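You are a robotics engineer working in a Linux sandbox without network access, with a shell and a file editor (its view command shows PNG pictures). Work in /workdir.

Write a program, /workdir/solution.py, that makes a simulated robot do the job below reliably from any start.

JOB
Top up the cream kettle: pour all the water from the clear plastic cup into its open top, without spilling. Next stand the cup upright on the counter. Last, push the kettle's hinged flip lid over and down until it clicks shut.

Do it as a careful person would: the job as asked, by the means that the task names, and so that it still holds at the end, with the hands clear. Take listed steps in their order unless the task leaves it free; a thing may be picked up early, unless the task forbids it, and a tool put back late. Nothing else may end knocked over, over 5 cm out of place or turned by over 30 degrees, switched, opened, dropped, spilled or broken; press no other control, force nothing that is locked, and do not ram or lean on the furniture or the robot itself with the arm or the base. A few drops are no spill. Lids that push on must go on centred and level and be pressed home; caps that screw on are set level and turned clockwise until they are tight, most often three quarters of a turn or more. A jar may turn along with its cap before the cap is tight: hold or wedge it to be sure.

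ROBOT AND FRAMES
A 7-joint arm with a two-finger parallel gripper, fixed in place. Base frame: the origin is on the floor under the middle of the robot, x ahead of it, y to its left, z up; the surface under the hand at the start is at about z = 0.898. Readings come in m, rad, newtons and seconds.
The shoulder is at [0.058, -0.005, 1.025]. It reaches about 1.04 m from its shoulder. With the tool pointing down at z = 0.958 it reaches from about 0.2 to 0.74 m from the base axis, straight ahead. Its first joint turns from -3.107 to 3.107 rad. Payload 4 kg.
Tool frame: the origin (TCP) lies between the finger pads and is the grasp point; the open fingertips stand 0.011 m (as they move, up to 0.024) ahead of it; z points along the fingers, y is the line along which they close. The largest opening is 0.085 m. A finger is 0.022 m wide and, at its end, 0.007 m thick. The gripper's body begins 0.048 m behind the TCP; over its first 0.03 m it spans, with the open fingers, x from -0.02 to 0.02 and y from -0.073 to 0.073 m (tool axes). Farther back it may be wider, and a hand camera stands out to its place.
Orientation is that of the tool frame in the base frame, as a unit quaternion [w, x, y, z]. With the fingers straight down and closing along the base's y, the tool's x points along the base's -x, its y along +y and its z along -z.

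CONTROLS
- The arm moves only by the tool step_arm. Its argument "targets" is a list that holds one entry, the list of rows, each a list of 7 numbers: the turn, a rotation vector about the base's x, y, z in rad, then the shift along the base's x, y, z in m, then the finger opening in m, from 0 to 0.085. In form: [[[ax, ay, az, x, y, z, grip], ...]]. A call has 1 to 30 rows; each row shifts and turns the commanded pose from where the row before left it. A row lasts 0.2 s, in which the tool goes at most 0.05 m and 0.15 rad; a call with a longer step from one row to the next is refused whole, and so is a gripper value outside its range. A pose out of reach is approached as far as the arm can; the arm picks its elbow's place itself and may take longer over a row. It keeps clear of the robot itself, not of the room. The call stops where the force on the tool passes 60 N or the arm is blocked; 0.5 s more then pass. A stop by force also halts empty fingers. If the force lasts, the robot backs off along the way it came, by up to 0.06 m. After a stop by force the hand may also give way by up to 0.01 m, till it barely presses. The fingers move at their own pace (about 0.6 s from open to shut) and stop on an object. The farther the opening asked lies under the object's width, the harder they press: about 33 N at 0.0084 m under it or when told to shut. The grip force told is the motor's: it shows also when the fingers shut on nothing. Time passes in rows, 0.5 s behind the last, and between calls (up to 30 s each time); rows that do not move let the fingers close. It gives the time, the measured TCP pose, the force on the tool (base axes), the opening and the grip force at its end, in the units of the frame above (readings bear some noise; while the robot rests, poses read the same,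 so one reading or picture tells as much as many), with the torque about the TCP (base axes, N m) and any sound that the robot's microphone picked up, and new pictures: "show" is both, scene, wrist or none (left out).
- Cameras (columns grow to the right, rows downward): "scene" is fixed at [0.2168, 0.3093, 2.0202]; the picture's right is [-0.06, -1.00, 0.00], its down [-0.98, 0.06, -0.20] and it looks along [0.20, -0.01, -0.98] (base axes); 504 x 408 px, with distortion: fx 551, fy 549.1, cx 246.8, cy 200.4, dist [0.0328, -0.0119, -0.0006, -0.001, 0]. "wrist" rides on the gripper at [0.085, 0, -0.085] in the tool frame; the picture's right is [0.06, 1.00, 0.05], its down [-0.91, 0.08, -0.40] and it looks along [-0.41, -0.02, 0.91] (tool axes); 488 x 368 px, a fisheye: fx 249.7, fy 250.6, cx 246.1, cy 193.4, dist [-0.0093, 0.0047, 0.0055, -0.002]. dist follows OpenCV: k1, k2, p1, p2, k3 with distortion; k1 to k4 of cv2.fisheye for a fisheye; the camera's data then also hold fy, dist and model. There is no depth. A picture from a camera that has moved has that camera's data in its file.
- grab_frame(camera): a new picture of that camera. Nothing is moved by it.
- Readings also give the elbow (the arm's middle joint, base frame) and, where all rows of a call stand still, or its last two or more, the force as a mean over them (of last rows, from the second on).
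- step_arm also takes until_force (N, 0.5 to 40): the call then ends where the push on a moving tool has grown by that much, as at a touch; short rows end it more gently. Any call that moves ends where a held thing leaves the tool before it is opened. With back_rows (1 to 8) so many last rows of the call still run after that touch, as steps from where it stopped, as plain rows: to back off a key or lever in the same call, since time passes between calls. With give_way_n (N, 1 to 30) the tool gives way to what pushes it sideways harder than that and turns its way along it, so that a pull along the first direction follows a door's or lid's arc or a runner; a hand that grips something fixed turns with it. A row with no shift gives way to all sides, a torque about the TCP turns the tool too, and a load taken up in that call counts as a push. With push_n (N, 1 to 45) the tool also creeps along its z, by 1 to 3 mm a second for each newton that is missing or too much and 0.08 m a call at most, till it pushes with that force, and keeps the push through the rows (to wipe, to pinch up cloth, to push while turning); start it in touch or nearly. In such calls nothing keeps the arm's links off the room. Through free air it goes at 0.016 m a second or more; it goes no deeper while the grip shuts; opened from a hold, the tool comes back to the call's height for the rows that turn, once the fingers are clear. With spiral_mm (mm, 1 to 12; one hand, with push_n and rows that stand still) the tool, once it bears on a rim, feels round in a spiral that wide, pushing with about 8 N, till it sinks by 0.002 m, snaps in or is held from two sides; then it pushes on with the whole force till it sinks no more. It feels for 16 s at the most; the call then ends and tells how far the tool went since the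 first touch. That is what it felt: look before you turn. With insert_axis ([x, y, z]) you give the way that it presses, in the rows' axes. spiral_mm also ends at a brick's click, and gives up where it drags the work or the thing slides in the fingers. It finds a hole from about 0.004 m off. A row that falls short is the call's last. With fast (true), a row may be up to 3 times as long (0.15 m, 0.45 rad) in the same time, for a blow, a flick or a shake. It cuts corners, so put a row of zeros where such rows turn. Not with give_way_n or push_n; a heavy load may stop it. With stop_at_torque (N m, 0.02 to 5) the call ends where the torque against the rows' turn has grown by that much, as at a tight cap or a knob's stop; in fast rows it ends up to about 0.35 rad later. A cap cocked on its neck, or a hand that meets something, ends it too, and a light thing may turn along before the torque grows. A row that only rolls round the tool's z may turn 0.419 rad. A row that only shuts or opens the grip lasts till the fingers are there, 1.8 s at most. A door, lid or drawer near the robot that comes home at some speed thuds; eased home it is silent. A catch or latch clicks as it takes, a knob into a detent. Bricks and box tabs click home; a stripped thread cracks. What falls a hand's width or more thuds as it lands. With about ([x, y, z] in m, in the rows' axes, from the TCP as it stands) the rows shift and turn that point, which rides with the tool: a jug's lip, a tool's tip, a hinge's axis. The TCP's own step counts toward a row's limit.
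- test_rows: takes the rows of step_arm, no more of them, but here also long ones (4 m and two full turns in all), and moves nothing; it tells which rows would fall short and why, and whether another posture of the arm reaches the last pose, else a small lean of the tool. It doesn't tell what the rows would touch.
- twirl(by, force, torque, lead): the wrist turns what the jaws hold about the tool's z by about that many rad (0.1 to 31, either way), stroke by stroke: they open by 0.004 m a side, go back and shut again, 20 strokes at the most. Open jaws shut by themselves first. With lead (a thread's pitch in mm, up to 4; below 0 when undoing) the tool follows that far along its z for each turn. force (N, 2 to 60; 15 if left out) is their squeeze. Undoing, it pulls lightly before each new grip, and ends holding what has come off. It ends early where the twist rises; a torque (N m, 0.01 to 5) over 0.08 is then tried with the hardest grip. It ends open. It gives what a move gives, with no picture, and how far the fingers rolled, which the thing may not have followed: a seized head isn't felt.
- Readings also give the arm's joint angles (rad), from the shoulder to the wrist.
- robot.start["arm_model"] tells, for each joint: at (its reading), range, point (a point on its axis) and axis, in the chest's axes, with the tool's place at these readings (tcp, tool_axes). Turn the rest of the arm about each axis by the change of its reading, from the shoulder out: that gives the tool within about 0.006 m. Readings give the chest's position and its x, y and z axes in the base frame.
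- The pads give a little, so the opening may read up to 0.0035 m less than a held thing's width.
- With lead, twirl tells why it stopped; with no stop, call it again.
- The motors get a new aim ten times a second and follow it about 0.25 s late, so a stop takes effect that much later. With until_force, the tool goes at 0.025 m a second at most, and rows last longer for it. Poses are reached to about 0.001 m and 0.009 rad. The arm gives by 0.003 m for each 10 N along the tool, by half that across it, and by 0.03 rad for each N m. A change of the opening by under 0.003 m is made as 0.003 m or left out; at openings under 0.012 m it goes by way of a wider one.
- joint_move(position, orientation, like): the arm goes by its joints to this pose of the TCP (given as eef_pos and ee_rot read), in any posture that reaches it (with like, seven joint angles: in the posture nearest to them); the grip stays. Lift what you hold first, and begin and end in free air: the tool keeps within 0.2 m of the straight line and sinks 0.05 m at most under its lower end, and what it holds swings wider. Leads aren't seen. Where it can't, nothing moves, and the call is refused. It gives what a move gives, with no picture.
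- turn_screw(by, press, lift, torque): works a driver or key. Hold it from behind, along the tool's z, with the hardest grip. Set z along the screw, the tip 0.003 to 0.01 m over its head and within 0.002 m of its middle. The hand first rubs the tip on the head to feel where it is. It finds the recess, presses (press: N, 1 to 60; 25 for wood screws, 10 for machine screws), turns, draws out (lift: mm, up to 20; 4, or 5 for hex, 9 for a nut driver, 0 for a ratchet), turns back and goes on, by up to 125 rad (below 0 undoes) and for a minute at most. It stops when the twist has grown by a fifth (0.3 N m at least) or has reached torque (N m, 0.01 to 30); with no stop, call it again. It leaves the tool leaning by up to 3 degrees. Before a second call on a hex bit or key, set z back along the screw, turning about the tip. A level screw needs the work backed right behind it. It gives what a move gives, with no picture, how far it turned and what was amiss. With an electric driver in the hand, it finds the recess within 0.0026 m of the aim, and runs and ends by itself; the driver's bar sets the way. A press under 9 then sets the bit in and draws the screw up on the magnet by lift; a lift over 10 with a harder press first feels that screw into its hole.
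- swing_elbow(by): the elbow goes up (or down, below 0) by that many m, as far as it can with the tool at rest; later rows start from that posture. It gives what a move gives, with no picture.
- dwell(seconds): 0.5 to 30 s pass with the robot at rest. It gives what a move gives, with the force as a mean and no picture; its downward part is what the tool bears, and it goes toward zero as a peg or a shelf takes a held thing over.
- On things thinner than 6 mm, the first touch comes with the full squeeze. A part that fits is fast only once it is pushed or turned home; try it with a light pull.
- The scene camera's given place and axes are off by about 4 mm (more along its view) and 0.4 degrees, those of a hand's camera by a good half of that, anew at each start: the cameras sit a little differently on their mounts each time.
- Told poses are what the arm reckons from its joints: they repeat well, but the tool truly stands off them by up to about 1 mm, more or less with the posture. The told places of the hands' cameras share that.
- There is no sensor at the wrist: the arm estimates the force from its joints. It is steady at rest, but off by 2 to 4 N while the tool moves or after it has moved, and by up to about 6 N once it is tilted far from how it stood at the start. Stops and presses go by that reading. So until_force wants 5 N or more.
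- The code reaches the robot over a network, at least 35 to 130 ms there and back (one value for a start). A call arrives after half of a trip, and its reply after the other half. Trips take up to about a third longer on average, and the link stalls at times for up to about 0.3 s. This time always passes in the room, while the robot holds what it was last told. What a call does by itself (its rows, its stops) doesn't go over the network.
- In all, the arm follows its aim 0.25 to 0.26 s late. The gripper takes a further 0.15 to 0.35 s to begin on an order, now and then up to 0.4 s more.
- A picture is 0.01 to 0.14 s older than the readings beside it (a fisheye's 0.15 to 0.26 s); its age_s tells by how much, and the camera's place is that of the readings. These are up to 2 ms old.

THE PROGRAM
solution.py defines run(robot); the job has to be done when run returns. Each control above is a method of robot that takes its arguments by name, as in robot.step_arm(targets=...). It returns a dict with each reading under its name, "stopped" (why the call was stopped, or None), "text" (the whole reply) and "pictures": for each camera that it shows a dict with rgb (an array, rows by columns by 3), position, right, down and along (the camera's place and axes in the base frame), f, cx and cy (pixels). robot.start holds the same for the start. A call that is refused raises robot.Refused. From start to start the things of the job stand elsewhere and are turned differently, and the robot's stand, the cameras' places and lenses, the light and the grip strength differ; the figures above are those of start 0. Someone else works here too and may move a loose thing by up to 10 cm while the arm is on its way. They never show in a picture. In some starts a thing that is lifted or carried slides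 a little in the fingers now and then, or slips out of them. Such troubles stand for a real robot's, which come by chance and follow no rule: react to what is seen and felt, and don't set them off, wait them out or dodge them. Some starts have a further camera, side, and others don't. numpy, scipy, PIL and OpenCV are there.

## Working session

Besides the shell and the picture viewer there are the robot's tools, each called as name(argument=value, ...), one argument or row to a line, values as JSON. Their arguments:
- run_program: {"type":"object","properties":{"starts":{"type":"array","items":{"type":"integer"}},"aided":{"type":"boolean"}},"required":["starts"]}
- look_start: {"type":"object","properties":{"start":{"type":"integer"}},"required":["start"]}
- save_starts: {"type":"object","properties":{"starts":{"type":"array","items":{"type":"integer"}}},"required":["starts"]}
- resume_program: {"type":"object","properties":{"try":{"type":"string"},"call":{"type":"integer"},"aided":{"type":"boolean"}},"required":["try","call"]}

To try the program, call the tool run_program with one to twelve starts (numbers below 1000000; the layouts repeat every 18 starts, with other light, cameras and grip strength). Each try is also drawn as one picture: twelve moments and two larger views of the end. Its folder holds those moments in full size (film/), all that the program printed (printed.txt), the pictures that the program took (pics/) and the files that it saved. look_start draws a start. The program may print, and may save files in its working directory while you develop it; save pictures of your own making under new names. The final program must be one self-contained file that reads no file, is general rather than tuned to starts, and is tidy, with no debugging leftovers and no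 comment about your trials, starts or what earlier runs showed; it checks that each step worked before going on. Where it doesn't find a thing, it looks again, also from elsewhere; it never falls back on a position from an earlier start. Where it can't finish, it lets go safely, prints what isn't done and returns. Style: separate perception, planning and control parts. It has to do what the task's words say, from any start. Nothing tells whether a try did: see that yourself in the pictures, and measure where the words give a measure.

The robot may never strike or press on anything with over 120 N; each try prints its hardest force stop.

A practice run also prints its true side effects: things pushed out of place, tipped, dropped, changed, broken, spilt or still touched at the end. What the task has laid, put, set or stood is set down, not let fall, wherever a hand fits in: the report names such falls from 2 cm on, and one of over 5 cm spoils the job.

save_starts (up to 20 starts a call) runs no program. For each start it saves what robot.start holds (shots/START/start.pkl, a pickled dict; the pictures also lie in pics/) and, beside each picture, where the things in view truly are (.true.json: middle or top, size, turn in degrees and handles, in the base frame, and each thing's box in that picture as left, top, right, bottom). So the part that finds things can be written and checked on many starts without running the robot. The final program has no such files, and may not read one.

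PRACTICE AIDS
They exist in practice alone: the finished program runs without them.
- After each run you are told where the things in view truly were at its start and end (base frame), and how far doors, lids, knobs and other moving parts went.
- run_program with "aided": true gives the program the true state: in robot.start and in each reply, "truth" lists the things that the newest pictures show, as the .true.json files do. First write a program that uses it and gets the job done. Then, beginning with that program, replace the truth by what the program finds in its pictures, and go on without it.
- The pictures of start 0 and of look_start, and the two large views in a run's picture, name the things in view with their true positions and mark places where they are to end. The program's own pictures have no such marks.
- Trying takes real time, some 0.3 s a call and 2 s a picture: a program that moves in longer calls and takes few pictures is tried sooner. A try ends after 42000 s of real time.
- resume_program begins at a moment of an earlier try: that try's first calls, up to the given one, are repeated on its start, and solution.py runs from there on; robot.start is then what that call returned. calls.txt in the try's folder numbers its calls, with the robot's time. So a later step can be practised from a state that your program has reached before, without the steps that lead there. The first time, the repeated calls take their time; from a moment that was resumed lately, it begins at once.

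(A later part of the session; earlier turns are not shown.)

run_program(
  starts=[108,109,110,111,112,113,114,115,116,118,121,123],
)

```text
start 108: the program crashed; ended at 63 s after 37 calls; force stops 0; side effects: mixing cup is still touched; picture: runs/011_start108/film.png
truly, at the start (base frame, m): mixing cup middle [0.316, 0.204, 0.948], turned 153.0 degrees; kettle middle [0.501, 0.445, 1.012], turned -83.0 degrees; kettle lid middle [0.504, 0.423, 1.171], turned to 82.0 degrees (shut 0.0, open 82.0); mug middle [0.461, 0.17, 0.946], turned -41.0 degrees; mug middle [0.404, -0.064, 0.946], turned -49.0 degrees; mug middle [0.555, -0.149, 0.946], turned -108.0 degrees; tea towel middle [0.691, 0.029, 0.901], its own corners [[0.607, 0.097, 0.899], [0.607, 0.091, 0.901], [0.611, 0.092, 0.903], [0.615, 0.095, 0.905]], 27% lying open; kettle switch middle [0.408, 0.409, 0.936], turned to 0.0 degrees (shut 0.0, open 14.0); kettle base middle [0.496, 0.471, 0.91], turned -72.0 degrees; tea towel middle [0.718, -0.209, 0.901], its own corners [[0.628, -0.149, 0.899], [0.629, -0.156, 0.901], [0.632, -0.154, 0.903], [0.636, -0.151, 0.905]], 27% lying open
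truly, at the end (base frame, m): mixing cup middle [0.384, 0.337, 1.311], turned 160.0 degrees; kettle middle [0.501, 0.445, 1.012], turned -83.0 degrees; break counter top [0.568, -0.125, 0.898], turned -84.0 degrees; kettle lid middle [0.504, 0.423, 1.171], turned to 82.0 degrees (shut 0.0, open 82.0); mug middle [0.461, 0.17, 0.946], turned -41.0 degrees; kettle base middle [0.496, 0.471, 0.91], turned -72.0 degrees
truly, parts that move: kettle lid turns from 0 (shut) to 82 (open) degrees: 82 at the start, 82 to 82 on the way, 82 at the end; kettle switch turns from 0 (shut) to 14 (open) degrees: 0 at the start, 0 to 0 on the way, 0 at the end; spare glove drawer slides from 0 (shut) to 376 (open) mm: 0 at the start, 0 to 0 on the way, 0 at the end
Traceback (most recent call last):
  File "solution.py", line 1321, in run
    job=spy.job=Job(spy); job.work(); print('undone',job.left_undone())
                          ~~~~~~~~^^
  File "solution.py", line 1008, in work
    if self.attempt(self.remaining_steps):
       ~~~~~~~~~~~~^^^^^^^^^^^^^^^^^^^^^^
  File "solution.py", line 1016, in attempt
    step()
    ~~~~^^
  File "solution.py", line 1027, in remaining_steps
    self.pour()
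    ~~~~~~~~~^^
  File "solution.py", line 1202, in pour
    tipping, upright = self.bring_to_kettle()
                       ~~~~~~~~~~~~~~~~~~~~^^
  File "solution.py", line 1190, in bring_to_kettle
    self.check_kettle()
    ~~~~~~~~~~~~~~~~~^^
  File "solution.py", line 1169, in check_kettle
    if not overruled and kettle_has_moved(self.cameras.fixed(), self.scene):
                                          ~~~~~~~~~~~~~~~~~~^^
  File "solution.py", line 986, in fixed
    return [View(self.picture(name), self.robot_balls()) for name in self.robot.start["pictures"] if name != "wrist"]
                 ~~~~~~~~~~~~^^^^^^
  File "solution.py", line 972, in picture
    return self.robot.grab_frame(camera=name)["pictures"][name]
           ~~~~~~~~~~~~~~~~~~~~~^^^^^^^^^^^^^
  File "solution.py", line 1311, in call
    tag+=str(s.seen[tag])
             ~~~~~~^^^^^
KeyError: 'check_kettle'

start 109: the program crashed; ended at 68 s after 41 calls; force stops 0; side effects: mixing cup is still touched; picture: runs/011_start109/film.png
truly, at the start (base frame, m): mixing cup middle [0.401, 0.304, 0.943], turned -133.0 degrees; kettle middle [0.606, 0.361, 1.007], turned -110.0 degrees; break counter top [0.569, -0.213, 0.893], turned -94.0 degrees; kettle lid middle [0.599, 0.34, 1.165], turned to 82.0 degrees (shut 0.0, open 82.0); mug middle [0.506, 0.017, 0.94], turned -69.0 degrees; mug middle [0.401, -0.22, 0.94], turned -29.0 degrees; mug middle [0.491, -0.325, 0.94], turned -142.0 degrees; tea towel middle [0.718, -0.084, 0.896], its own corners [[0.648, -0.002, 0.894], [0.647, -0.008, 0.895], [0.651, -0.008, 0.897], [0.655, -0.005, 0.899]], 27% lying open; kettle switch middle [0.507, 0.372, 0.931], turned to 0.0 degrees (shut 0.0, open 14.0)
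truly, at the end (base frame, m): mixing cup middle [0.443, 0.332, 1.295], turned -135.0 degrees; kettle middle [0.606, 0.361, 1.007], turned -110.0 degrees; break counter top [0.569, -0.213, 0.893], turned -94.0 degrees; kettle lid middle [0.599, 0.34, 1.165], turned to 82.0 degrees (shut 0.0, open 82.0); kettle switch middle [0.507, 0.372, 0.931], turned to 0.0 degrees (shut 0.0, open 14.0); kettle base middle [0.621, 0.389, 0.904], turned -102.0 degrees
truly, parts that move: kettle lid turns from 0 (shut) to 82 (open) degrees: 82 at the start, 82 to 82 on the way, 82 at the end; kettle switch turns from 0 (shut) to 14 (open) degrees: 0 at the start, 0 to 0 on the way, 0 at the end; spare glove drawer slides from 0 (shut) to 376 (open) mm: 0 at the start, 0 to 0 on the way, 0 at the end
Traceback (most recent call last):
  File "solution.py", line 1321, in run
    job=spy.job=Job(spy); job.work(); print('undone',job.left_undone())
                          ~~~~~~~~^^
  File "solution.py", line 1008, in work
    if self.attempt(self.remaining_steps):
       ~~~~~~~~~~~~^^^^^^^^^^^^^^^^^^^^^^
  File "solution.py", line 1016, in attempt
    step()
    ~~~~^^
  File "solution.py", line 1027, in remaining_steps
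    self.pour()
    ~~~~~~~~~^^
  File "solution.py", line 1202, in pour
    tipping, upright = self.bring_to_kettle()
                       ~~~~~~~~~~~~~~~~~~~~^^
  File "solution.py", line 1190, in bring_to_kettle
    self.check_kettle()
    ~~~~~~~~~~~~~~~~~^^
  File "solution.py", line 1169, in check_kettle
    if not overruled and kettle_has_moved(self.cameras.fixed(), self.scene):
                                          ~~~~~~~~~~~~~~~~~~^^
  File "solution.py", line 986, in fixed
    return [View(self.picture(name), self.robot_balls()) for name in self.robot.start["pictures"] if name != "wrist"]
                 ~~~~~~~~~~~~^^^^^^
  File "solution.py", line 972, in picture
    return self.robot.grab_frame(camera=name)["pictures"][name]
           ~~~~~~~~~~~~~~~~~~~~~^^^^^^^^^^^^^
  File "solution.py", line 1311, in call
    tag+=str(s.seen[tag])
             ~~~~~~^^^^^
KeyError: 'check_kettle'

start 110: the program crashed; ended at 72 s after 42 calls; force stops 0; side effects: mixing cup is still touched; picture: runs/011_start110/film.png
truly, at the start (base frame, m): mixing cup middle [0.373, 0.111, 0.951], turned 40.0 degrees; kettle middle [0.552, 0.372, 1.015], turned -116.0 degrees; break counter top [0.553, -0.201, 0.901], turned -90.0 degrees; kettle lid middle [0.543, 0.352, 1.173], turned to 82.0 degrees (shut 0.0, open 82.0); mug middle [0.48, -0.095, 0.948], turned -134.0 degrees; mug middle [0.415, -0.223, 0.948], turned -112.0 degrees; tea towel middle [0.694, -0.062, 0.903], its own corners [[0.618, 0.015, 0.902], [0.617, 0.009, 0.903], [0.621, 0.009, 0.905], [0.625, 0.012, 0.907]], 27% lying open; mug middle [0.549, -0.318, 0.948], turned -86.0 degrees; kettle switch middle [0.454, 0.392, 0.939], turned to 0.0 degrees (shut 0.0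, open 14.0)
truly, at the end (base frame, m): mixing cup middle [0.446, 0.251, 1.307], turned 56.0 degrees; kettle middle [0.552, 0.372, 1.015], turned -116.0 degrees; break counter top [0.553, -0.201, 0.901], turned -90.0 degrees; kettle lid middle [0.543, 0.352, 1.173], turned to 82.0 degrees (shut 0.0, open 82.0); kettle switch middle [0.454, 0.392, 0.939], turned to 0.0 degrees (shut 0.0, open 14.0)
truly, parts that move: kettle lid turns from 0 (shut) to 82 (open) degrees: 82 at the start, 82 to 82 on the way, 82 at the end; kettle switch turns from 0 (shut) to 14 (open) degrees: 0 at the start, 0 to 0 on the way, 0 at the end; spare glove drawer slides from 0 (shut) to 376 (open) mm: 0 at the start, 0 to 0 on the way, 0 at the end
Traceback (most recent call last):
  File "solution.py", line 1321, in run
    job=spy.job=Job(spy); job.work(); print('undone',job.left_undone())
                          ~~~~~~~~^^
  File "solution.py", line 1008, in work
    if self.attempt(self.remaining_steps):
       ~~~~~~~~~~~~^^^^^^^^^^^^^^^^^^^^^^
  File "solution.py", line 1016, in attempt
    step()
    ~~~~^^
  File "solution.py", line 1027, in remaining_steps
    self.pour()
    ~~~~~~~~~^^
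  File "solution.py", line 1202, in pour
    tipping, upright = self.bring_to_kettle()
                       ~~~~~~~~~~~~~~~~~~~~^^
  File "solution.py", line 1190, in bring_to_kettle
    self.check_kettle()
    ~~~~~~~~~~~~~~~~~^^
  File "solution.py", line 1169, in check_kettle
    if not overruled and kettle_has_moved(self.cameras.fixed(), self.scene):
                                          ~~~~~~~~~~~~~~~~~~^^
  File "solution.py", line 986, in fixed
    return [View(self.picture(name), self.robot_balls()) for name in self.robot.start["pictures"] if name != "wrist"]
                 ~~~~~~~~~~~~^^^^^^
  File "solution.py", line 972, in picture
    return self.robot.grab_frame(camera=name)["pictures"][name]
           ~~~~~~~~~~~~~~~~~~~~~^^^^^^^^^^^^^
  File "solution.py", line 1311, in call
    tag+=str(s.seen[tag])
             ~~~~~~^^^^^
KeyError: 'check_kettle'

start 111: the program crashed; ended at 63 s after 41 calls; force stops 0; side effects: mixing cup is still touched; picture: runs/011_start111/film.png
truly, at the start (base frame, m): mixing cup middle [0.367, 0.419, 0.95], turned -19.0 degrees; kettle middle [0.56, 0.442, 1.014], turned -75.0 degrees; break counter top [0.589, -0.12, 0.9], turned -86.0 degrees; kettle lid middle [0.566, 0.421, 1.172], turned to 82.0 degrees (shut 0.0, open 82.0); mug middle [0.537, 0.131, 0.947], turned -153.0 degrees; mug middle [0.408, -0.122, 0.947], turned -126.0 degrees; tea towel middle [0.719, 0.029, 0.902], its own corners [[0.638, 0.101, 0.9], [0.637, 0.094, 0.902], [0.641, 0.095, 0.904], [0.645, 0.098, 0.906]], 27% lying open; kettle switch middle [0.473, 0.394, 0.938], turned to 0.0 degrees (shut 0.0, open 14.0); mug middle [0.511, -0.25, 0.947], turned -82.0 degrees; tea towel middle [0.735, -0.21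, 0.902], its own corners [[0.648, -0.146, 0.9], [0.648, -0.153, 0.902], [0.652, -0.151, 0.904], [0.656, -0.148, 0.906]], 27% lying open
truly, at the end (base frame, m): mixing cup middle [0.384, 0.429, 1.31], turned -21.0 degrees; kettle middle [0.56, 0.442, 1.014], turned -75.0 degrees; break counter top [0.589, -0.12, 0.9], turned -86.0 degrees; kettle lid middle [0.566, 0.421, 1.172], turned to 82.0 degrees (shut 0.0, open 82.0); kettle switch middle [0.473, 0.394, 0.938], turned to 0.0 degrees (shut 0.0, open 14.0); kettle base middle [0.549, 0.478, 0.911], turned -81.0 degrees
truly, parts that move: kettle lid turns from 0 (shut) to 82 (open) degrees: 82 at the start, 82 to 82 on the way, 82 at the end; kettle switch turns from 0 (shut) to 14 (open) degrees: 0 at the start, 0 to 0 on the way, 0 at the end; spare glove drawer slides from 0 (shut) to 376 (open) mm: 0 at the start, 0 to 0 on the way, 0 at the end; towel drawer slides from 0 (shut) to 376 (open) mm: 0 at the start, 0 to 0 on the way, 0 at the end
Traceback (most recent call last):
  File "solution.py", line 1321, in run
    job=spy.job=Job(spy); job.work(); print('undone',job.left_undone())
                          ~~~~~~~~^^
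  File "solution.py", line 1008, in work
    if self.attempt(self.remaining_steps):
       ~~~~~~~~~~~~^^^^^^^^^^^^^^^^^^^^^^
  File "solution.py", line 1016, in attempt
    step()
    ~~~~^^
  File "solution.py", line 1027, in remaining_steps
    self.pour()
    ~~~~~~~~~^^
  File "solution.py", line 1202, in pour
    tipping, upright = self.bring_to_kettle()
                       ~~~~~~~~~~~~~~~~~~~~^^
  File "solution.py", line 1190, in bring_to_kettle
    self.check_kettle()
    ~~~~~~~~~~~~~~~~~^^
  File "solution.py", line 1169, in check_kettle
    if not overruled and kettle_has_moved(self.cameras.fixed(), self.scene):
                                          ~~~~~~~~~~~~~~~~~~^^
  File "solution.py", line 986, in fixed
    return [View(self.picture(name), self.robot_balls()) for name in self.robot.start["pictures"] if name != "wrist"]
                 ~~~~~~~~~~~~^^^^^^
  File "solution.py", line 972, in picture
    return self.robot.grab_frame(camera=name)["pictures"][name]
           ~~~~~~~~~~~~~~~~~~~~~^^^^^^^^^^^^^
  File "solution.py", line 1311, in call
    tag+=str(s.seen[tag])
             ~~~~~~^^^^^
KeyError: 'check_kettle'

start 112: the program crashed; ended at 78 s after 51 calls; force stops 0; side effects: mixing cup is still touched; picture: runs/011_start112/film.png
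truly, at the start (base frame, m): mixing cup middle [0.339, 0.234, 0.95], turned -107.0 degrees; kettle middle [0.588, 0.326, 1.014], turned -95.0 degrees; break counter top [0.52, -0.233, 0.9], turned -96.0 degrees; kettle lid middle [0.587, 0.304, 1.173], turned to 81.8 degrees (shut 0.0, open 82.0); mug middle [0.404, 0.058, 0.948], turned -71.0 degrees; mug middle [0.35, -0.123, 0.948], turned -127.0 degrees; mug middle [0.466, -0.312, 0.948], turned -112.0 degrees; kettle switch middle [0.49, 0.31, 0.938], turned to 0.0 degrees (shut 0.0, open 14.0); tea towel middle [0.673, -0.107, 0.903], its own corners [[0.605, -0.023, 0.901], [0.604, -0.03, 0.903], [0.608, -0.029, 0.904], [0.612, -0.027, 0.907]], 27% lying open
truly, at the end (base frame, m): mixing cup middle [0.408, 0.288, 1.311], turned -107.0 degrees; kettle middle [0.588, 0.326, 1.014], turned -95.0 degrees; break counter top [0.52, -0.233, 0.9], turned -96.0 degrees; kettle lid middle [0.587, 0.304, 1.173], turned to 81.8 degrees (shut 0.0, open 82.0); kettle switch middle [0.49, 0.31, 0.938], turned to 0.0 degrees (shut 0.0, open 14.0); mug middle [0.404, 0.058, 0.948], turned -71.0 degrees
truly, parts that move: kettle lid turns from 0 (shut) to 82 (open) degrees: 81.8 at the start, 81.8 to 81.8 on the way, 81.8 at the end; kettle switch turns from 0 (shut) to 14 (open) degrees: 0 at the start, 0 to 0 on the way, 0 at the end; spare glove drawer slides from 0 (shut) to 376 (open) mm: 0 at the start, 0 to 0 on the way, 0 at the end
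Traceback (most recent call last):
  File "solution.py", line 1321, in run
    job=spy.job=Job(spy); job.work(); print('undone',job.left_undone())
                          ~~~~~~~~^^
  File "solution.py", line 1008, in work
    if self.attempt(self.remaining_steps):
       ~~~~~~~~~~~~^^^^^^^^^^^^^^^^^^^^^^
  File "solution.py", line 1016, in attempt
    step()
    ~~~~^^
  File "solution.py", line 1027, in remaining_steps
    self.pour()
    ~~~~~~~~~^^
  File "solution.py", line 1202, in pour
    tipping, upright = self.bring_to_kettle()
                       ~~~~~~~~~~~~~~~~~~~~^^
  File "solution.py", line 1190, in bring_to_kettle
    self.check_kettle()
    ~~~~~~~~~~~~~~~~~^^
  File "solution.py", line 1169, in check_kettle
    if not overruled and kettle_has_moved(self.cameras.fixed(), self.scene):
                                          ~~~~~~~~~~~~~~~~~~^^
  File "solution.py", line 986, in fixed
    return [View(self.picture(name), self.robot_balls()) for name in self.robot.start["pictures"] if name != "wrist"]
                 ~~~~~~~~~~~~^^^^^^
  File "solution.py", line 972, in picture
    return self.robot.grab_frame(camera=name)["pictures"][name]
           ~~~~~~~~~~~~~~~~~~~~~^^^^^^^^^^^^^
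  File "solution.py", line 1311, in call
    tag+=str(s.seen[tag])
             ~~~~~~^^^^^
KeyError: 'check_kettle'

start 113: the program crashed; ended at 61 s after 37 calls; force stops 0; side effects: mixing cup is still touched; picture: runs/011_start113/film.png
truly, at the start (base frame, m): mixing cup middle [0.387, 0.036, 0.943], turned -109.0 degrees; kettle middle [0.649, -0.045, 1.007], turned -134.0 degrees; break counter top [0.279, -0.487, 0.893], turned -130.0 degrees; kettle lid middle [0.634, -0.062, 1.166], turned to 81.9 degrees (shut 0.0, open 82.0); kettle switch middle [0.563, 0.005, 0.932], turned to 0.0 degrees (shut 0.0, open 14.0); mug middle [0.301, -0.287, 0.941], turned -139.0 degrees; kettle base middle [0.673, -0.028, 0.905], turned -139.0 degrees
truly, at the end (base frame, m): mixing cup middle [0.505, 0.035, 1.305], turned -97.0 degrees; kettle middle [0.649, -0.045, 1.007], turned -134.0 degrees; break counter top [0.279, -0.487, 0.893], turned -130.0 degrees; kettle lid middle [0.634, -0.062, 1.166], turned to 81.9 degrees (shut 0.0, open 82.0); kettle switch middle [0.563, 0.005, 0.932], turned to 0.0 degrees (shut 0.0, open 14.0)
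truly, parts that move: kettle lid turns from 0 (shut) to 82 (open) degrees: 81.9 at the start, 81.9 to 81.9 on the way, 81.9 at the end; kettle switch turns from 0 (shut) to 14 (open) degrees: 0 at the start, 0 to 0 on the way, 0 at the end; spare glove drawer slides from 0 (shut) to 376 (open) mm: 0 at the start, 0 to 0 on the way, 0 at the end
Traceback (most recent call last):
  File "solution.py", line 1321, in run
    job=spy.job=Job(spy); job.work(); print('undone',job.left_undone())
                          ~~~~~~~~^^
  File "solution.py", line 1008, in work
    if self.attempt(self.remaining_steps):
       ~~~~~~~~~~~~^^^^^^^^^^^^^^^^^^^^^^
  File "solution.py", line 1016, in attempt
    step()
    ~~~~^^
  File "solution.py", line 1027, in remaining_steps
    self.pour()
    ~~~~~~~~~^^
  File "solution.py", line 1202, in pour
    tipping, upright = self.bring_to_kettle()
                       ~~~~~~~~~~~~~~~~~~~~^^
  File "solution.py", line 1190, in bring_to_kettle
    self.check_kettle()
    ~~~~~~~~~~~~~~~~~^^
  File "solution.py", line 1169, in check_kettle
    if not overruled and kettle_has_moved(self.cameras.fixed(), self.scene):
                                          ~~~~~~~~~~~~~~~~~~^^
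  File "solution.py", line 986, in fixed
    return [View(self.picture(name), self.robot_balls()) for name in self.robot.start["pictures"] if name != "wrist"]
                 ~~~~~~~~~~~~^^^^^^
  File "solution.py", line 972, in picture
    return self.robot.grab_frame(camera=name)["pictures"][name]
           ~~~~~~~~~~~~~~~~~~~~~^^^^^^^^^^^^^
  File "solution.py", line 1311, in call
    tag+=str(s.seen[tag])
             ~~~~~~^^^^^
KeyError: 'check_kettle'

start 114: the program crashed; ended at 66 s after 38 calls; force stops 0; side effects: mixing cup is still touched; picture: runs/011_start114/film.png
truly, at the start (base frame, m): mixing cup middle [0.358, 0.238, 0.947], turned 2.0 degrees; kettle middle [0.601, 0.314, 1.01], turned -93.0 degrees; break counter top [0.533, -0.262, 0.897], turned -96.0 degrees; kettle lid middle [0.6, 0.292, 1.169], turned to 82.0 degrees (shut 0.0, open 82.0); mug middle [0.447, -0.074, 0.944], turned -122.0 degrees; tea towel middle [0.688, -0.139, 0.899], its own corners [[0.621, -0.054, 0.897], [0.62, -0.06, 0.899], [0.624, -0.06, 0.901], [0.628, -0.058, 0.903]], 27% lying open; mug middle [0.345, -0.236, 0.944], turned -97.0 degrees; kettle switch middle [0.503, 0.295, 0.934], turned to 0.0 degrees (shut 0.0, open 14.0); kettle base middle [0.604, 0.351, 0.908], turned -87.0 degrees
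truly, at the end (base frame, m): mixing cup middle [0.432, 0.29, 1.306], turned 2.0 degrees; kettle middle [0.601, 0.314, 1.01], turned -93.0 degrees; break counter top [0.533, -0.262, 0.897], turned -96.0 degrees; kettle lid middle [0.6, 0.292, 1.169], turned to 82.0 degrees (shut 0.0, open 82.0); kettle switch middle [0.503, 0.295, 0.934], turned to 0.0 degrees (shut 0.0, open 14.0)
truly, parts that move: kettle lid turns from 0 (shut) to 82 (open) degrees: 82 at the start, 82 to 82 on the way, 82 at the end; kettle switch turns from 0 (shut) to 14 (open) degrees: 0 at the start, 0 to 0 on the way, 0 at the end; spare glove drawer slides from 0 (shut) to 376 (open) mm: 0 at the start, 0 to 0 on the way, 0 at the end
Traceback (most recent call last):
  File "solution.py", line 1321, in run
    job=spy.job=Job(spy); job.work(); print('undone',job.left_undone())
                          ~~~~~~~~^^
  File "solution.py", line 1008, in work
    if self.attempt(self.remaining_steps):
       ~~~~~~~~~~~~^^^^^^^^^^^^^^^^^^^^^^
  File "solution.py", line 1016, in attempt
    step()
    ~~~~^^
  File "solution.py", line 1027, in remaining_steps
    self.pour()
    ~~~~~~~~~^^
  File "solution.py", line 1202, in pour
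    tipping, upright = self.bring_to_kettle()
                       ~~~~~~~~~~~~~~~~~~~~^^
  File "solution.py", line 1190, in bring_to_kettle
    self.check_kettle()
    ~~~~~~~~~~~~~~~~~^^
  File "solution.py", line 1169, in check_kettle
    if not overruled and kettle_has_moved(self.cameras.fixed(), self.scene):
                                          ~~~~~~~~~~~~~~~~~~^^
  File "solution.py", line 986, in fixed
    return [View(self.picture(name), self.robot_balls()) for name in self.robot.start["pictures"] if name != "wrist"]
                 ~~~~~~~~~~~~^^^^^^
  File "solution.py", line 972, in picture
    return self.robot.grab_frame(camera=name)["pictures"][name]
           ~~~~~~~~~~~~~~~~~~~~~^^^^^^^^^^^^^
  File "solution.py", line 1311, in call
    tag+=str(s.seen[tag])
             ~~~~~~^^^^^
KeyError: 'check_kettle'

start 115: the program crashed; ended at 72 s after 42 calls; force stops 0; side effects: mixing cup is still touched; picture: runs/011_start115/film.png
truly, at the start (base frame, m): mixing cup middle [0.347, 0.172, 0.954], turned -18.0 degrees; kettle middle [0.56, 0.372, 1.017], turned -100.0 degrees; break counter top [0.579, -0.197, 0.904], turned -88.0 degrees; kettle lid middle [0.556, 0.35, 1.176], turned to 82.0 degrees (shut 0.0, open 82.0); mug middle [0.467, 0.006, 0.951], turned -135.0 degrees; mug middle [0.444, -0.152, 0.951], turned -133.0 degrees; kettle switch middle [0.46, 0.366, 0.942], turned to 0.0 degrees (shut 0.0, open 14.0); tea towel middle [0.713, -0.051, 0.906], its own corners [[0.634, 0.022, 0.904], [0.634, 0.016, 0.906], [0.638, 0.017, 0.908], [0.642, 0.02, 0.91]], 27% lying open; mug middle [0.49, -0.378, 0.951], turned -47.0 degrees
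truly, at the end (base frame, m): mixing cup middle [0.428, 0.287, 1.316], turned -10.0 degrees; kettle middle [0.56, 0.372, 1.017], turned -100.0 degrees; break counter top [0.579, -0.197, 0.904], turned -88.0 degrees; kettle lid middle [0.556, 0.35, 1.176], turned to 82.0 degrees (shut 0.0, open 82.0); kettle switch middle [0.46, 0.366, 0.942], turned to 0.0 degrees (shut 0.0, open 14.0)
truly, parts that move: kettle lid turns from 0 (shut) to 82 (open) degrees: 82 at the start, 82 to 82 on the way, 82 at the end; kettle switch turns from 0 (shut) to 14 (open) degrees: 0 at the start, 0 to 0 on the way, 0 at the end; spare glove drawer slides from 0 (shut) to 376 (open) mm: 0 at the start, 0 to 0 on the way, 0 at the end
Traceback (most recent call last):
  File "solution.py", line 1321, in run
    job=spy.job=Job(spy); job.work(); print('undone',job.left_undone())
                          ~~~~~~~~^^
  File "solution.py", line 1008, in work
    if self.attempt(self.remaining_steps):
       ~~~~~~~~~~~~^^^^^^^^^^^^^^^^^^^^^^
  File "solution.py", line 1016, in attempt
    step()
    ~~~~^^
  File "solution.py", line 1027, in remaining_steps
    self.pour()
    ~~~~~~~~~^^
  File "solution.py", line 1202, in pour
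    tipping, upright = self.bring_to_kettle()
                       ~~~~~~~~~~~~~~~~~~~~^^
  File "solution.py", line 1190, in bring_to_kettle
    self.check_kettle()
    ~~~~~~~~~~~~~~~~~^^
  File "solution.py", line 1169, in check_kettle
    if not overruled and kettle_has_moved(self.cameras.fixed(), self.scene):
                                          ~~~~~~~~~~~~~~~~~~^^
  File "solution.py", line 986, in fixed
    return [View(self.picture(name), self.robot_balls()) for name in self.robot.start["pictures"] if name != "wrist"]
                 ~~~~~~~~~~~~^^^^^^
  File "solution.py", line 972, in picture
    return self.robot.grab_frame(camera=name)["pictures"][name]
           ~~~~~~~~~~~~~~~~~~~~~^^^^^^^^^^^^^
  File "solution.py", line 1311, in call
    tag+=str(s.seen[tag])
             ~~~~~~^^^^^
KeyError: 'check_kettle'

start 116: the program crashed; ended at 65 s after 36 calls; force stops 0; side effects: mixing cup is still touched; picture: runs/011_start116/film.png
truly, at the start (base frame, m): mixing cup middle [0.342, 0.12, 0.941], turned -40.0 degrees; kettle middle [0.548, 0.381, 1.005], turned -103.0 degrees; kettle lid middle [0.544, 0.359, 1.164], turned to 82.0 degrees (shut 0.0, open 82.0); mug middle [0.419, -0.02, 0.939], turned -70.0 degrees; mug middle [0.527, 0.13, 0.939], turned -123.0 degrees; mug middle [0.491, -0.24, 0.939], turned -130.0 degrees; tea towel middle [0.699, -0.038, 0.894], its own corners [[0.619, 0.035, 0.892], [0.619, 0.028, 0.894], [0.623, 0.029, 0.896], [0.626, 0.032, 0.898]], 27% lying open; kettle switch middle [0.449, 0.379, 0.929], turned to 0.0 degrees (shut 0.0, open 14.0)
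truly, at the end (base frame, m): mixing cup middle [0.423, 0.26, 1.299], turned -29.0 degrees; kettle middle [0.548, 0.381, 1.005], turned -103.0 degrees; break counter top [0.566, -0.185, 0.891], turned -87.0 degrees; kettle lid middle [0.544, 0.359, 1.164], turned to 82.0 degrees (shut 0.0, open 82.0); kettle switch middle [0.449, 0.379, 0.929], turned to 0.0 degrees (shut 0.0, open 14.0); mug middle [0.527, 0.13, 0.939], turned -123.0 degrees
truly, parts that move: kettle lid turns from 0 (shut) to 82 (open) degrees: 82 at the start, 82 to 82 on the way, 82 at the end; kettle switch turns from 0 (shut) to 14 (open) degrees: 0 at the start, 0 to 0 on the way, 0 at the end
Traceback (most recent call last):
  File "solution.py", line 1321, in run
    job=spy.job=Job(spy); job.work(); print('undone',job.left_undone())
                          ~~~~~~~~^^
  File "solution.py", line 1008, in work
    if self.attempt(self.remaining_steps):
       ~~~~~~~~~~~~^^^^^^^^^^^^^^^^^^^^^^
  File "solution.py", line 1016, in attempt
    step()
    ~~~~^^
  File "solution.py", line 1027, in remaining_steps
    self.pour()
    ~~~~~~~~~^^
  File "solution.py", line 1202, in pour
    tipping, upright = self.bring_to_kettle()
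                       ~~~~~~~~~~~~~~~~~~~~^^
  File "solution.py", line 1190, in bring_to_kettle
    self.check_kettle()
    ~~~~~~~~~~~~~~~~~^^
  File "solution.py", line 1169, in check_kettle
    if not overruled and kettle_has_moved(self.cameras.fixed(), self.scene):
                                          ~~~~~~~~~~~~~~~~~~^^
  File "solution.py", line 986, in fixed
    return [View(self.picture(name), self.robot_balls()) for name in self.robot.start["pictures"] if name != "wrist"]
                 ~~~~~~~~~~~~^^^^^^
  File "solution.py", line 972, in picture
    return self.robot.grab_frame(camera=name)["pictures"][name]
           ~~~~~~~~~~~~~~~~~~~~~^^^^^^^^^^^^^
  File "solution.py", line 1311, in call
    tag+=str(s.seen[tag])
             ~~~~~~^^^^^
KeyError: 'check_kettle'

start 118: the program crashed; ended at 65 s after 40 calls; force stops 0; side effects: mixing cup is still touched; picture: runs/011_start118/film.png
truly, at the start (base frame, m): mixing cup middle [0.512, 0.068, 0.946], turned 178.0 degrees; kettle middle [0.548, 0.405, 1.01], turned -86.0 degrees; break counter top [0.549, -0.163, 0.896], turned -88.0 degrees; kettle lid middle [0.551, 0.383, 1.169], turned to 82.0 degrees (shut 0.0, open 82.0); mug middle [0.428, -0.114, 0.944], turned -146.0 degrees; mug middle [0.379, -0.233, 0.944], turned -118.0 degrees; tea towel middle [0.683, -0.017, 0.899], its own corners [[0.604, 0.057, 0.897], [0.603, 0.05, 0.899], [0.607, 0.051, 0.901], [0.611, 0.054, 0.903]], 27% lying open; kettle switch middle [0.454, 0.374, 0.934], turned to 0.0 degrees (shut 0.0, open 14.0); mug middle [0.522, -0.33, 0.944], turned -64.0 degrees
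truly, at the end (base frame, m): mixing cup middle [0.512, 0.235, 1.307], turned -161.0 degrees; kettle middle [0.548, 0.405, 1.01], turned -86.0 degrees; break counter top [0.549, -0.163, 0.896], turned -88.0 degrees; kettle lid middle [0.551, 0.383, 1.169], turned to 82.0 degrees (shut 0.0, open 82.0); kettle switch middle [0.454, 0.374, 0.934], turned to 0.0 degrees (shut 0.0, open 14.0)
truly, parts that move: kettle lid turns from 0 (shut) to 82 (open) degrees: 82 at the start, 82 to 82 on the way, 82 at the end; kettle switch turns from 0 (shut) to 14 (open) degrees: 0 at the start, 0 to 0 on the way, 0 at the end
Traceback (most recent call last):
  File "solution.py", line 1321, in run
    job=spy.job=Job(spy); job.work(); print('undone',job.left_undone())
                          ~~~~~~~~^^
  File "solution.py", line 1008, in work
    if self.attempt(self.remaining_steps):
       ~~~~~~~~~~~~^^^^^^^^^^^^^^^^^^^^^^
  File "solution.py", line 1016, in attempt
    step()
    ~~~~^^
  File "solution.py", line 1027, in remaining_steps
    self.pour()
    ~~~~~~~~~^^
  File "solution.py", line 1202, in pour
    tipping, upright = self.bring_to_kettle()
                       ~~~~~~~~~~~~~~~~~~~~^^
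  File "solution.py", line 1190, in bring_to_kettle
    self.check_kettle()
    ~~~~~~~~~~~~~~~~~^^
  File "solution.py", line 1169, in check_kettle
    if not overruled and kettle_has_moved(self.cameras.fixed(), self.scene):
                                          ~~~~~~~~~~~~~~~~~~^^
  File "solution.py", line 986, in fixed
    return [View(self.picture(name), self.robot_balls()) for name in self.robot.start["pictures"] if name != "wrist"]
                 ~~~~~~~~~~~~^^^^^^
  File "solution.py", line 972, in picture
    return self.robot.grab_frame(camera=name)["pictures"][name]
           ~~~~~~~~~~~~~~~~~~~~~^^^^^^^^^^^^^
  File "solution.py", line 1311, in call
    tag+=str(s.seen[tag])
             ~~~~~~^^^^^
KeyError: 'check_kettle'

start 121: the program crashed; ended at 62 s after 36 calls; force stops 0; side effects: mixing cup is still touched; picture: runs/011_start121/film.png
truly, at the start (base frame, m): mixing cup middle [0.484, 0.018, 0.941], turned 29.0 degrees; kettle middle [0.609, 0.208, 1.005], turned -52.0 degrees; kettle lid middle [0.623, 0.191, 1.163], turned to 82.0 degrees (shut 0.0, open 82.0); mug middle [0.579, -0.136, 0.938], turned -111.0 degrees; mug middle [0.541, -0.284, 0.938], turned -46.0 degrees; kettle switch middle [0.547, 0.13, 0.929], turned to 0.0 degrees (shut 0.0, open 14.0); tea towel middle [0.759, -0.239, 0.893], its own corners [[0.679, -0.166, 0.892], [0.679, -0.172, 0.893], [0.683, -0.171, 0.895], [0.687, -0.168, 0.897]], 27% lying open; kettle base middle [0.593, 0.233, 0.902], turned -70.0 degrees; mug middle [0.622, -0.455, 0.938], turned -82.0 degrees
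truly, at the end (base frame, m): mixing cup middle [0.502, 0.072, 1.3], turned 34.0 degrees; kettle middle [0.609, 0.208, 1.005], turned -52.0 degrees; kettle lid middle [0.623, 0.191, 1.163], turned to 82.0 degrees (shut 0.0, open 82.0); kettle switch middle [0.547, 0.13, 0.929], turned to 0.0 degrees (shut 0.0, open 14.0); mug middle [0.579, -0.136, 0.938], turned -111.0 degrees
truly, parts that move: kettle lid turns from 0 (shut) to 82 (open) degrees: 82 at the start, 82 to 82 on the way, 82 at the end; kettle switch turns from 0 (shut) to 14 (open) degrees: 0 at the start, 0 to 0 on the way, 0 at the end
Traceback (most recent call last):
  File "solution.py", line 1321, in run
    job=spy.job=Job(spy); job.work(); print('undone',job.left_undone())
                          ~~~~~~~~^^
  File "solution.py", line 1008, in work
    if self.attempt(self.remaining_steps):
       ~~~~~~~~~~~~^^^^^^^^^^^^^^^^^^^^^^
  File "solution.py", line 1016, in attempt
    step()
    ~~~~^^
  File "solution.py", line 1027, in remaining_steps
    self.pour()
    ~~~~~~~~~^^
  File "solution.py", line 1202, in pour
    tipping, upright = self.bring_to_kettle()
                       ~~~~~~~~~~~~~~~~~~~~^^
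  File "solution.py", line 1190, in bring_to_kettle
    self.check_kettle()
    ~~~~~~~~~~~~~~~~~^^
  File "solution.py", line 1169, in check_kettle
    if not overruled and kettle_has_moved(self.cameras.fixed(), self.scene):
                                          ~~~~~~~~~~~~~~~~~~^^
  File "solution.py", line 986, in fixed
    return [View(self.picture(name), self.robot_balls()) for name in self.robot.start["pictures"] if name != "wrist"]
                 ~~~~~~~~~~~~^^^^^^
  File "solution.py", line 972, in picture
    return self.robot.grab_frame(camera=name)["pictures"][name]
           ~~~~~~~~~~~~~~~~~~~~~^^^^^^^^^^^^^
  File "solution.py", line 1311, in call
    tag+=str(s.seen[tag])
             ~~~~~~^^^^^
KeyError: 'check_kettle'

start 123: the program crashed; ended at 119 s after 70 calls; force stops 0; side effects: mixing cup is still touched; picture: runs/011_start123/film.png
truly, at the start (base frame, m): mixing cup middle [0.118, 0.527, 0.942], turned 104.0 degrees; kettle middle [0.295, 0.63, 1.006], turned -57.0 degrees; break counter top [0.641, 0.173, 0.892], turned -52.0 degrees; kettle lid middle [0.308, 0.612, 1.164], turned to 82.0 degrees (shut 0.0, open 82.0); mug middle [0.468, 0.209, 0.939], turned -12.0 degrees; mug middle [0.608, 0.206, 0.939], turned -99.0 degrees; mug middle [0.433, 0.4, 0.939], turned -50.0 degrees; tea towel middle [0.813, 0.181, 0.895], its own corners [[0.705, 0.185, 0.893], [0.709, 0.18, 0.895], [0.711, 0.183, 0.896], [0.712, 0.188, 0.898]], 27% lying open; tea towel middle [0.664, 0.37, 0.895], its own corners [[0.557, 0.383, 0.893], [0.56, 0.377, 0.895], [0.563, 0.38, 0.896], [0.564, 0.385, 0.898]], 27% lying open
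truly, at the end (base frame, m): mixing cup middle [0.137, 0.552, 1.301], turned 101.0 degrees; kettle middle [0.295, 0.63, 1.006], turned -57.0 degrees; kettle lid middle [0.308, 0.612, 1.164], turned to 82.0 degrees (shut 0.0, open 82.0); kettle switch middle [0.228, 0.557, 0.93], turned to 0.0 degrees (shut 0.0, open 14.0); kettle base middle [0.28, 0.658, 0.903], turned -55.0 degrees
truly, parts that move: kettle lid turns from 0 (shut) to 82 (open) degrees: 82 at the start, 82 to 82 on the way, 82 at the end; kettle switch turns from 0 (shut) to 14 (open) degrees: 0 at the start, 0 to 0 on the way, 0 at the end
Setback: the cup isn't where it was
Traceback (most recent call last):
  File "solution.py", line 1321, in run
    job=spy.job=Job(spy); job.work(); print('undone',job.left_undone())
                          ~~~~~~~~^^
  File "solution.py", line 1008, in work
    if self.attempt(self.remaining_steps):
       ~~~~~~~~~~~~^^^^^^^^^^^^^^^^^^^^^^
  File "solution.py", line 1016, in attempt
    step()
    ~~~~^^
  File "solution.py", line 1027, in remaining_steps
    self.pour()
    ~~~~~~~~~^^
  File "solution.py", line 1202, in pour
    tipping, upright = self.bring_to_kettle()
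                       ~~~~~~~~~~~~~~~~~~~~^^
  File "solution.py", line 1190, in bring_to_kettle
    self.check_kettle()
    ~~~~~~~~~~~~~~~~~^^
  File "solution.py", line 1169, in check_kettle
    if not overruled and kettle_has_moved(self.cameras.fixed(), self.scene):
                                          ~~~~~~~~~~~~~~~~~~^^
  File "solution.py", line 986, in fixed
    return [View(self.picture(name), self.robot_balls()) for name in self.robot.start["pictures"] if name != "wrist"]
                 ~~~~~~~~~~~~^^^^^^
  File "solution.py", line 972, in picture
    return self.robot.grab_frame(camera=name)["pictures"][name]
           ~~~~~~~~~~~~~~~~~~~~~^^^^^^^^^^^^^
  File "solution.py", line 1311, in call
    tag+=str(s.seen[tag])
             ~~~~~~^^^^^
KeyError: 'check_kettle'
```

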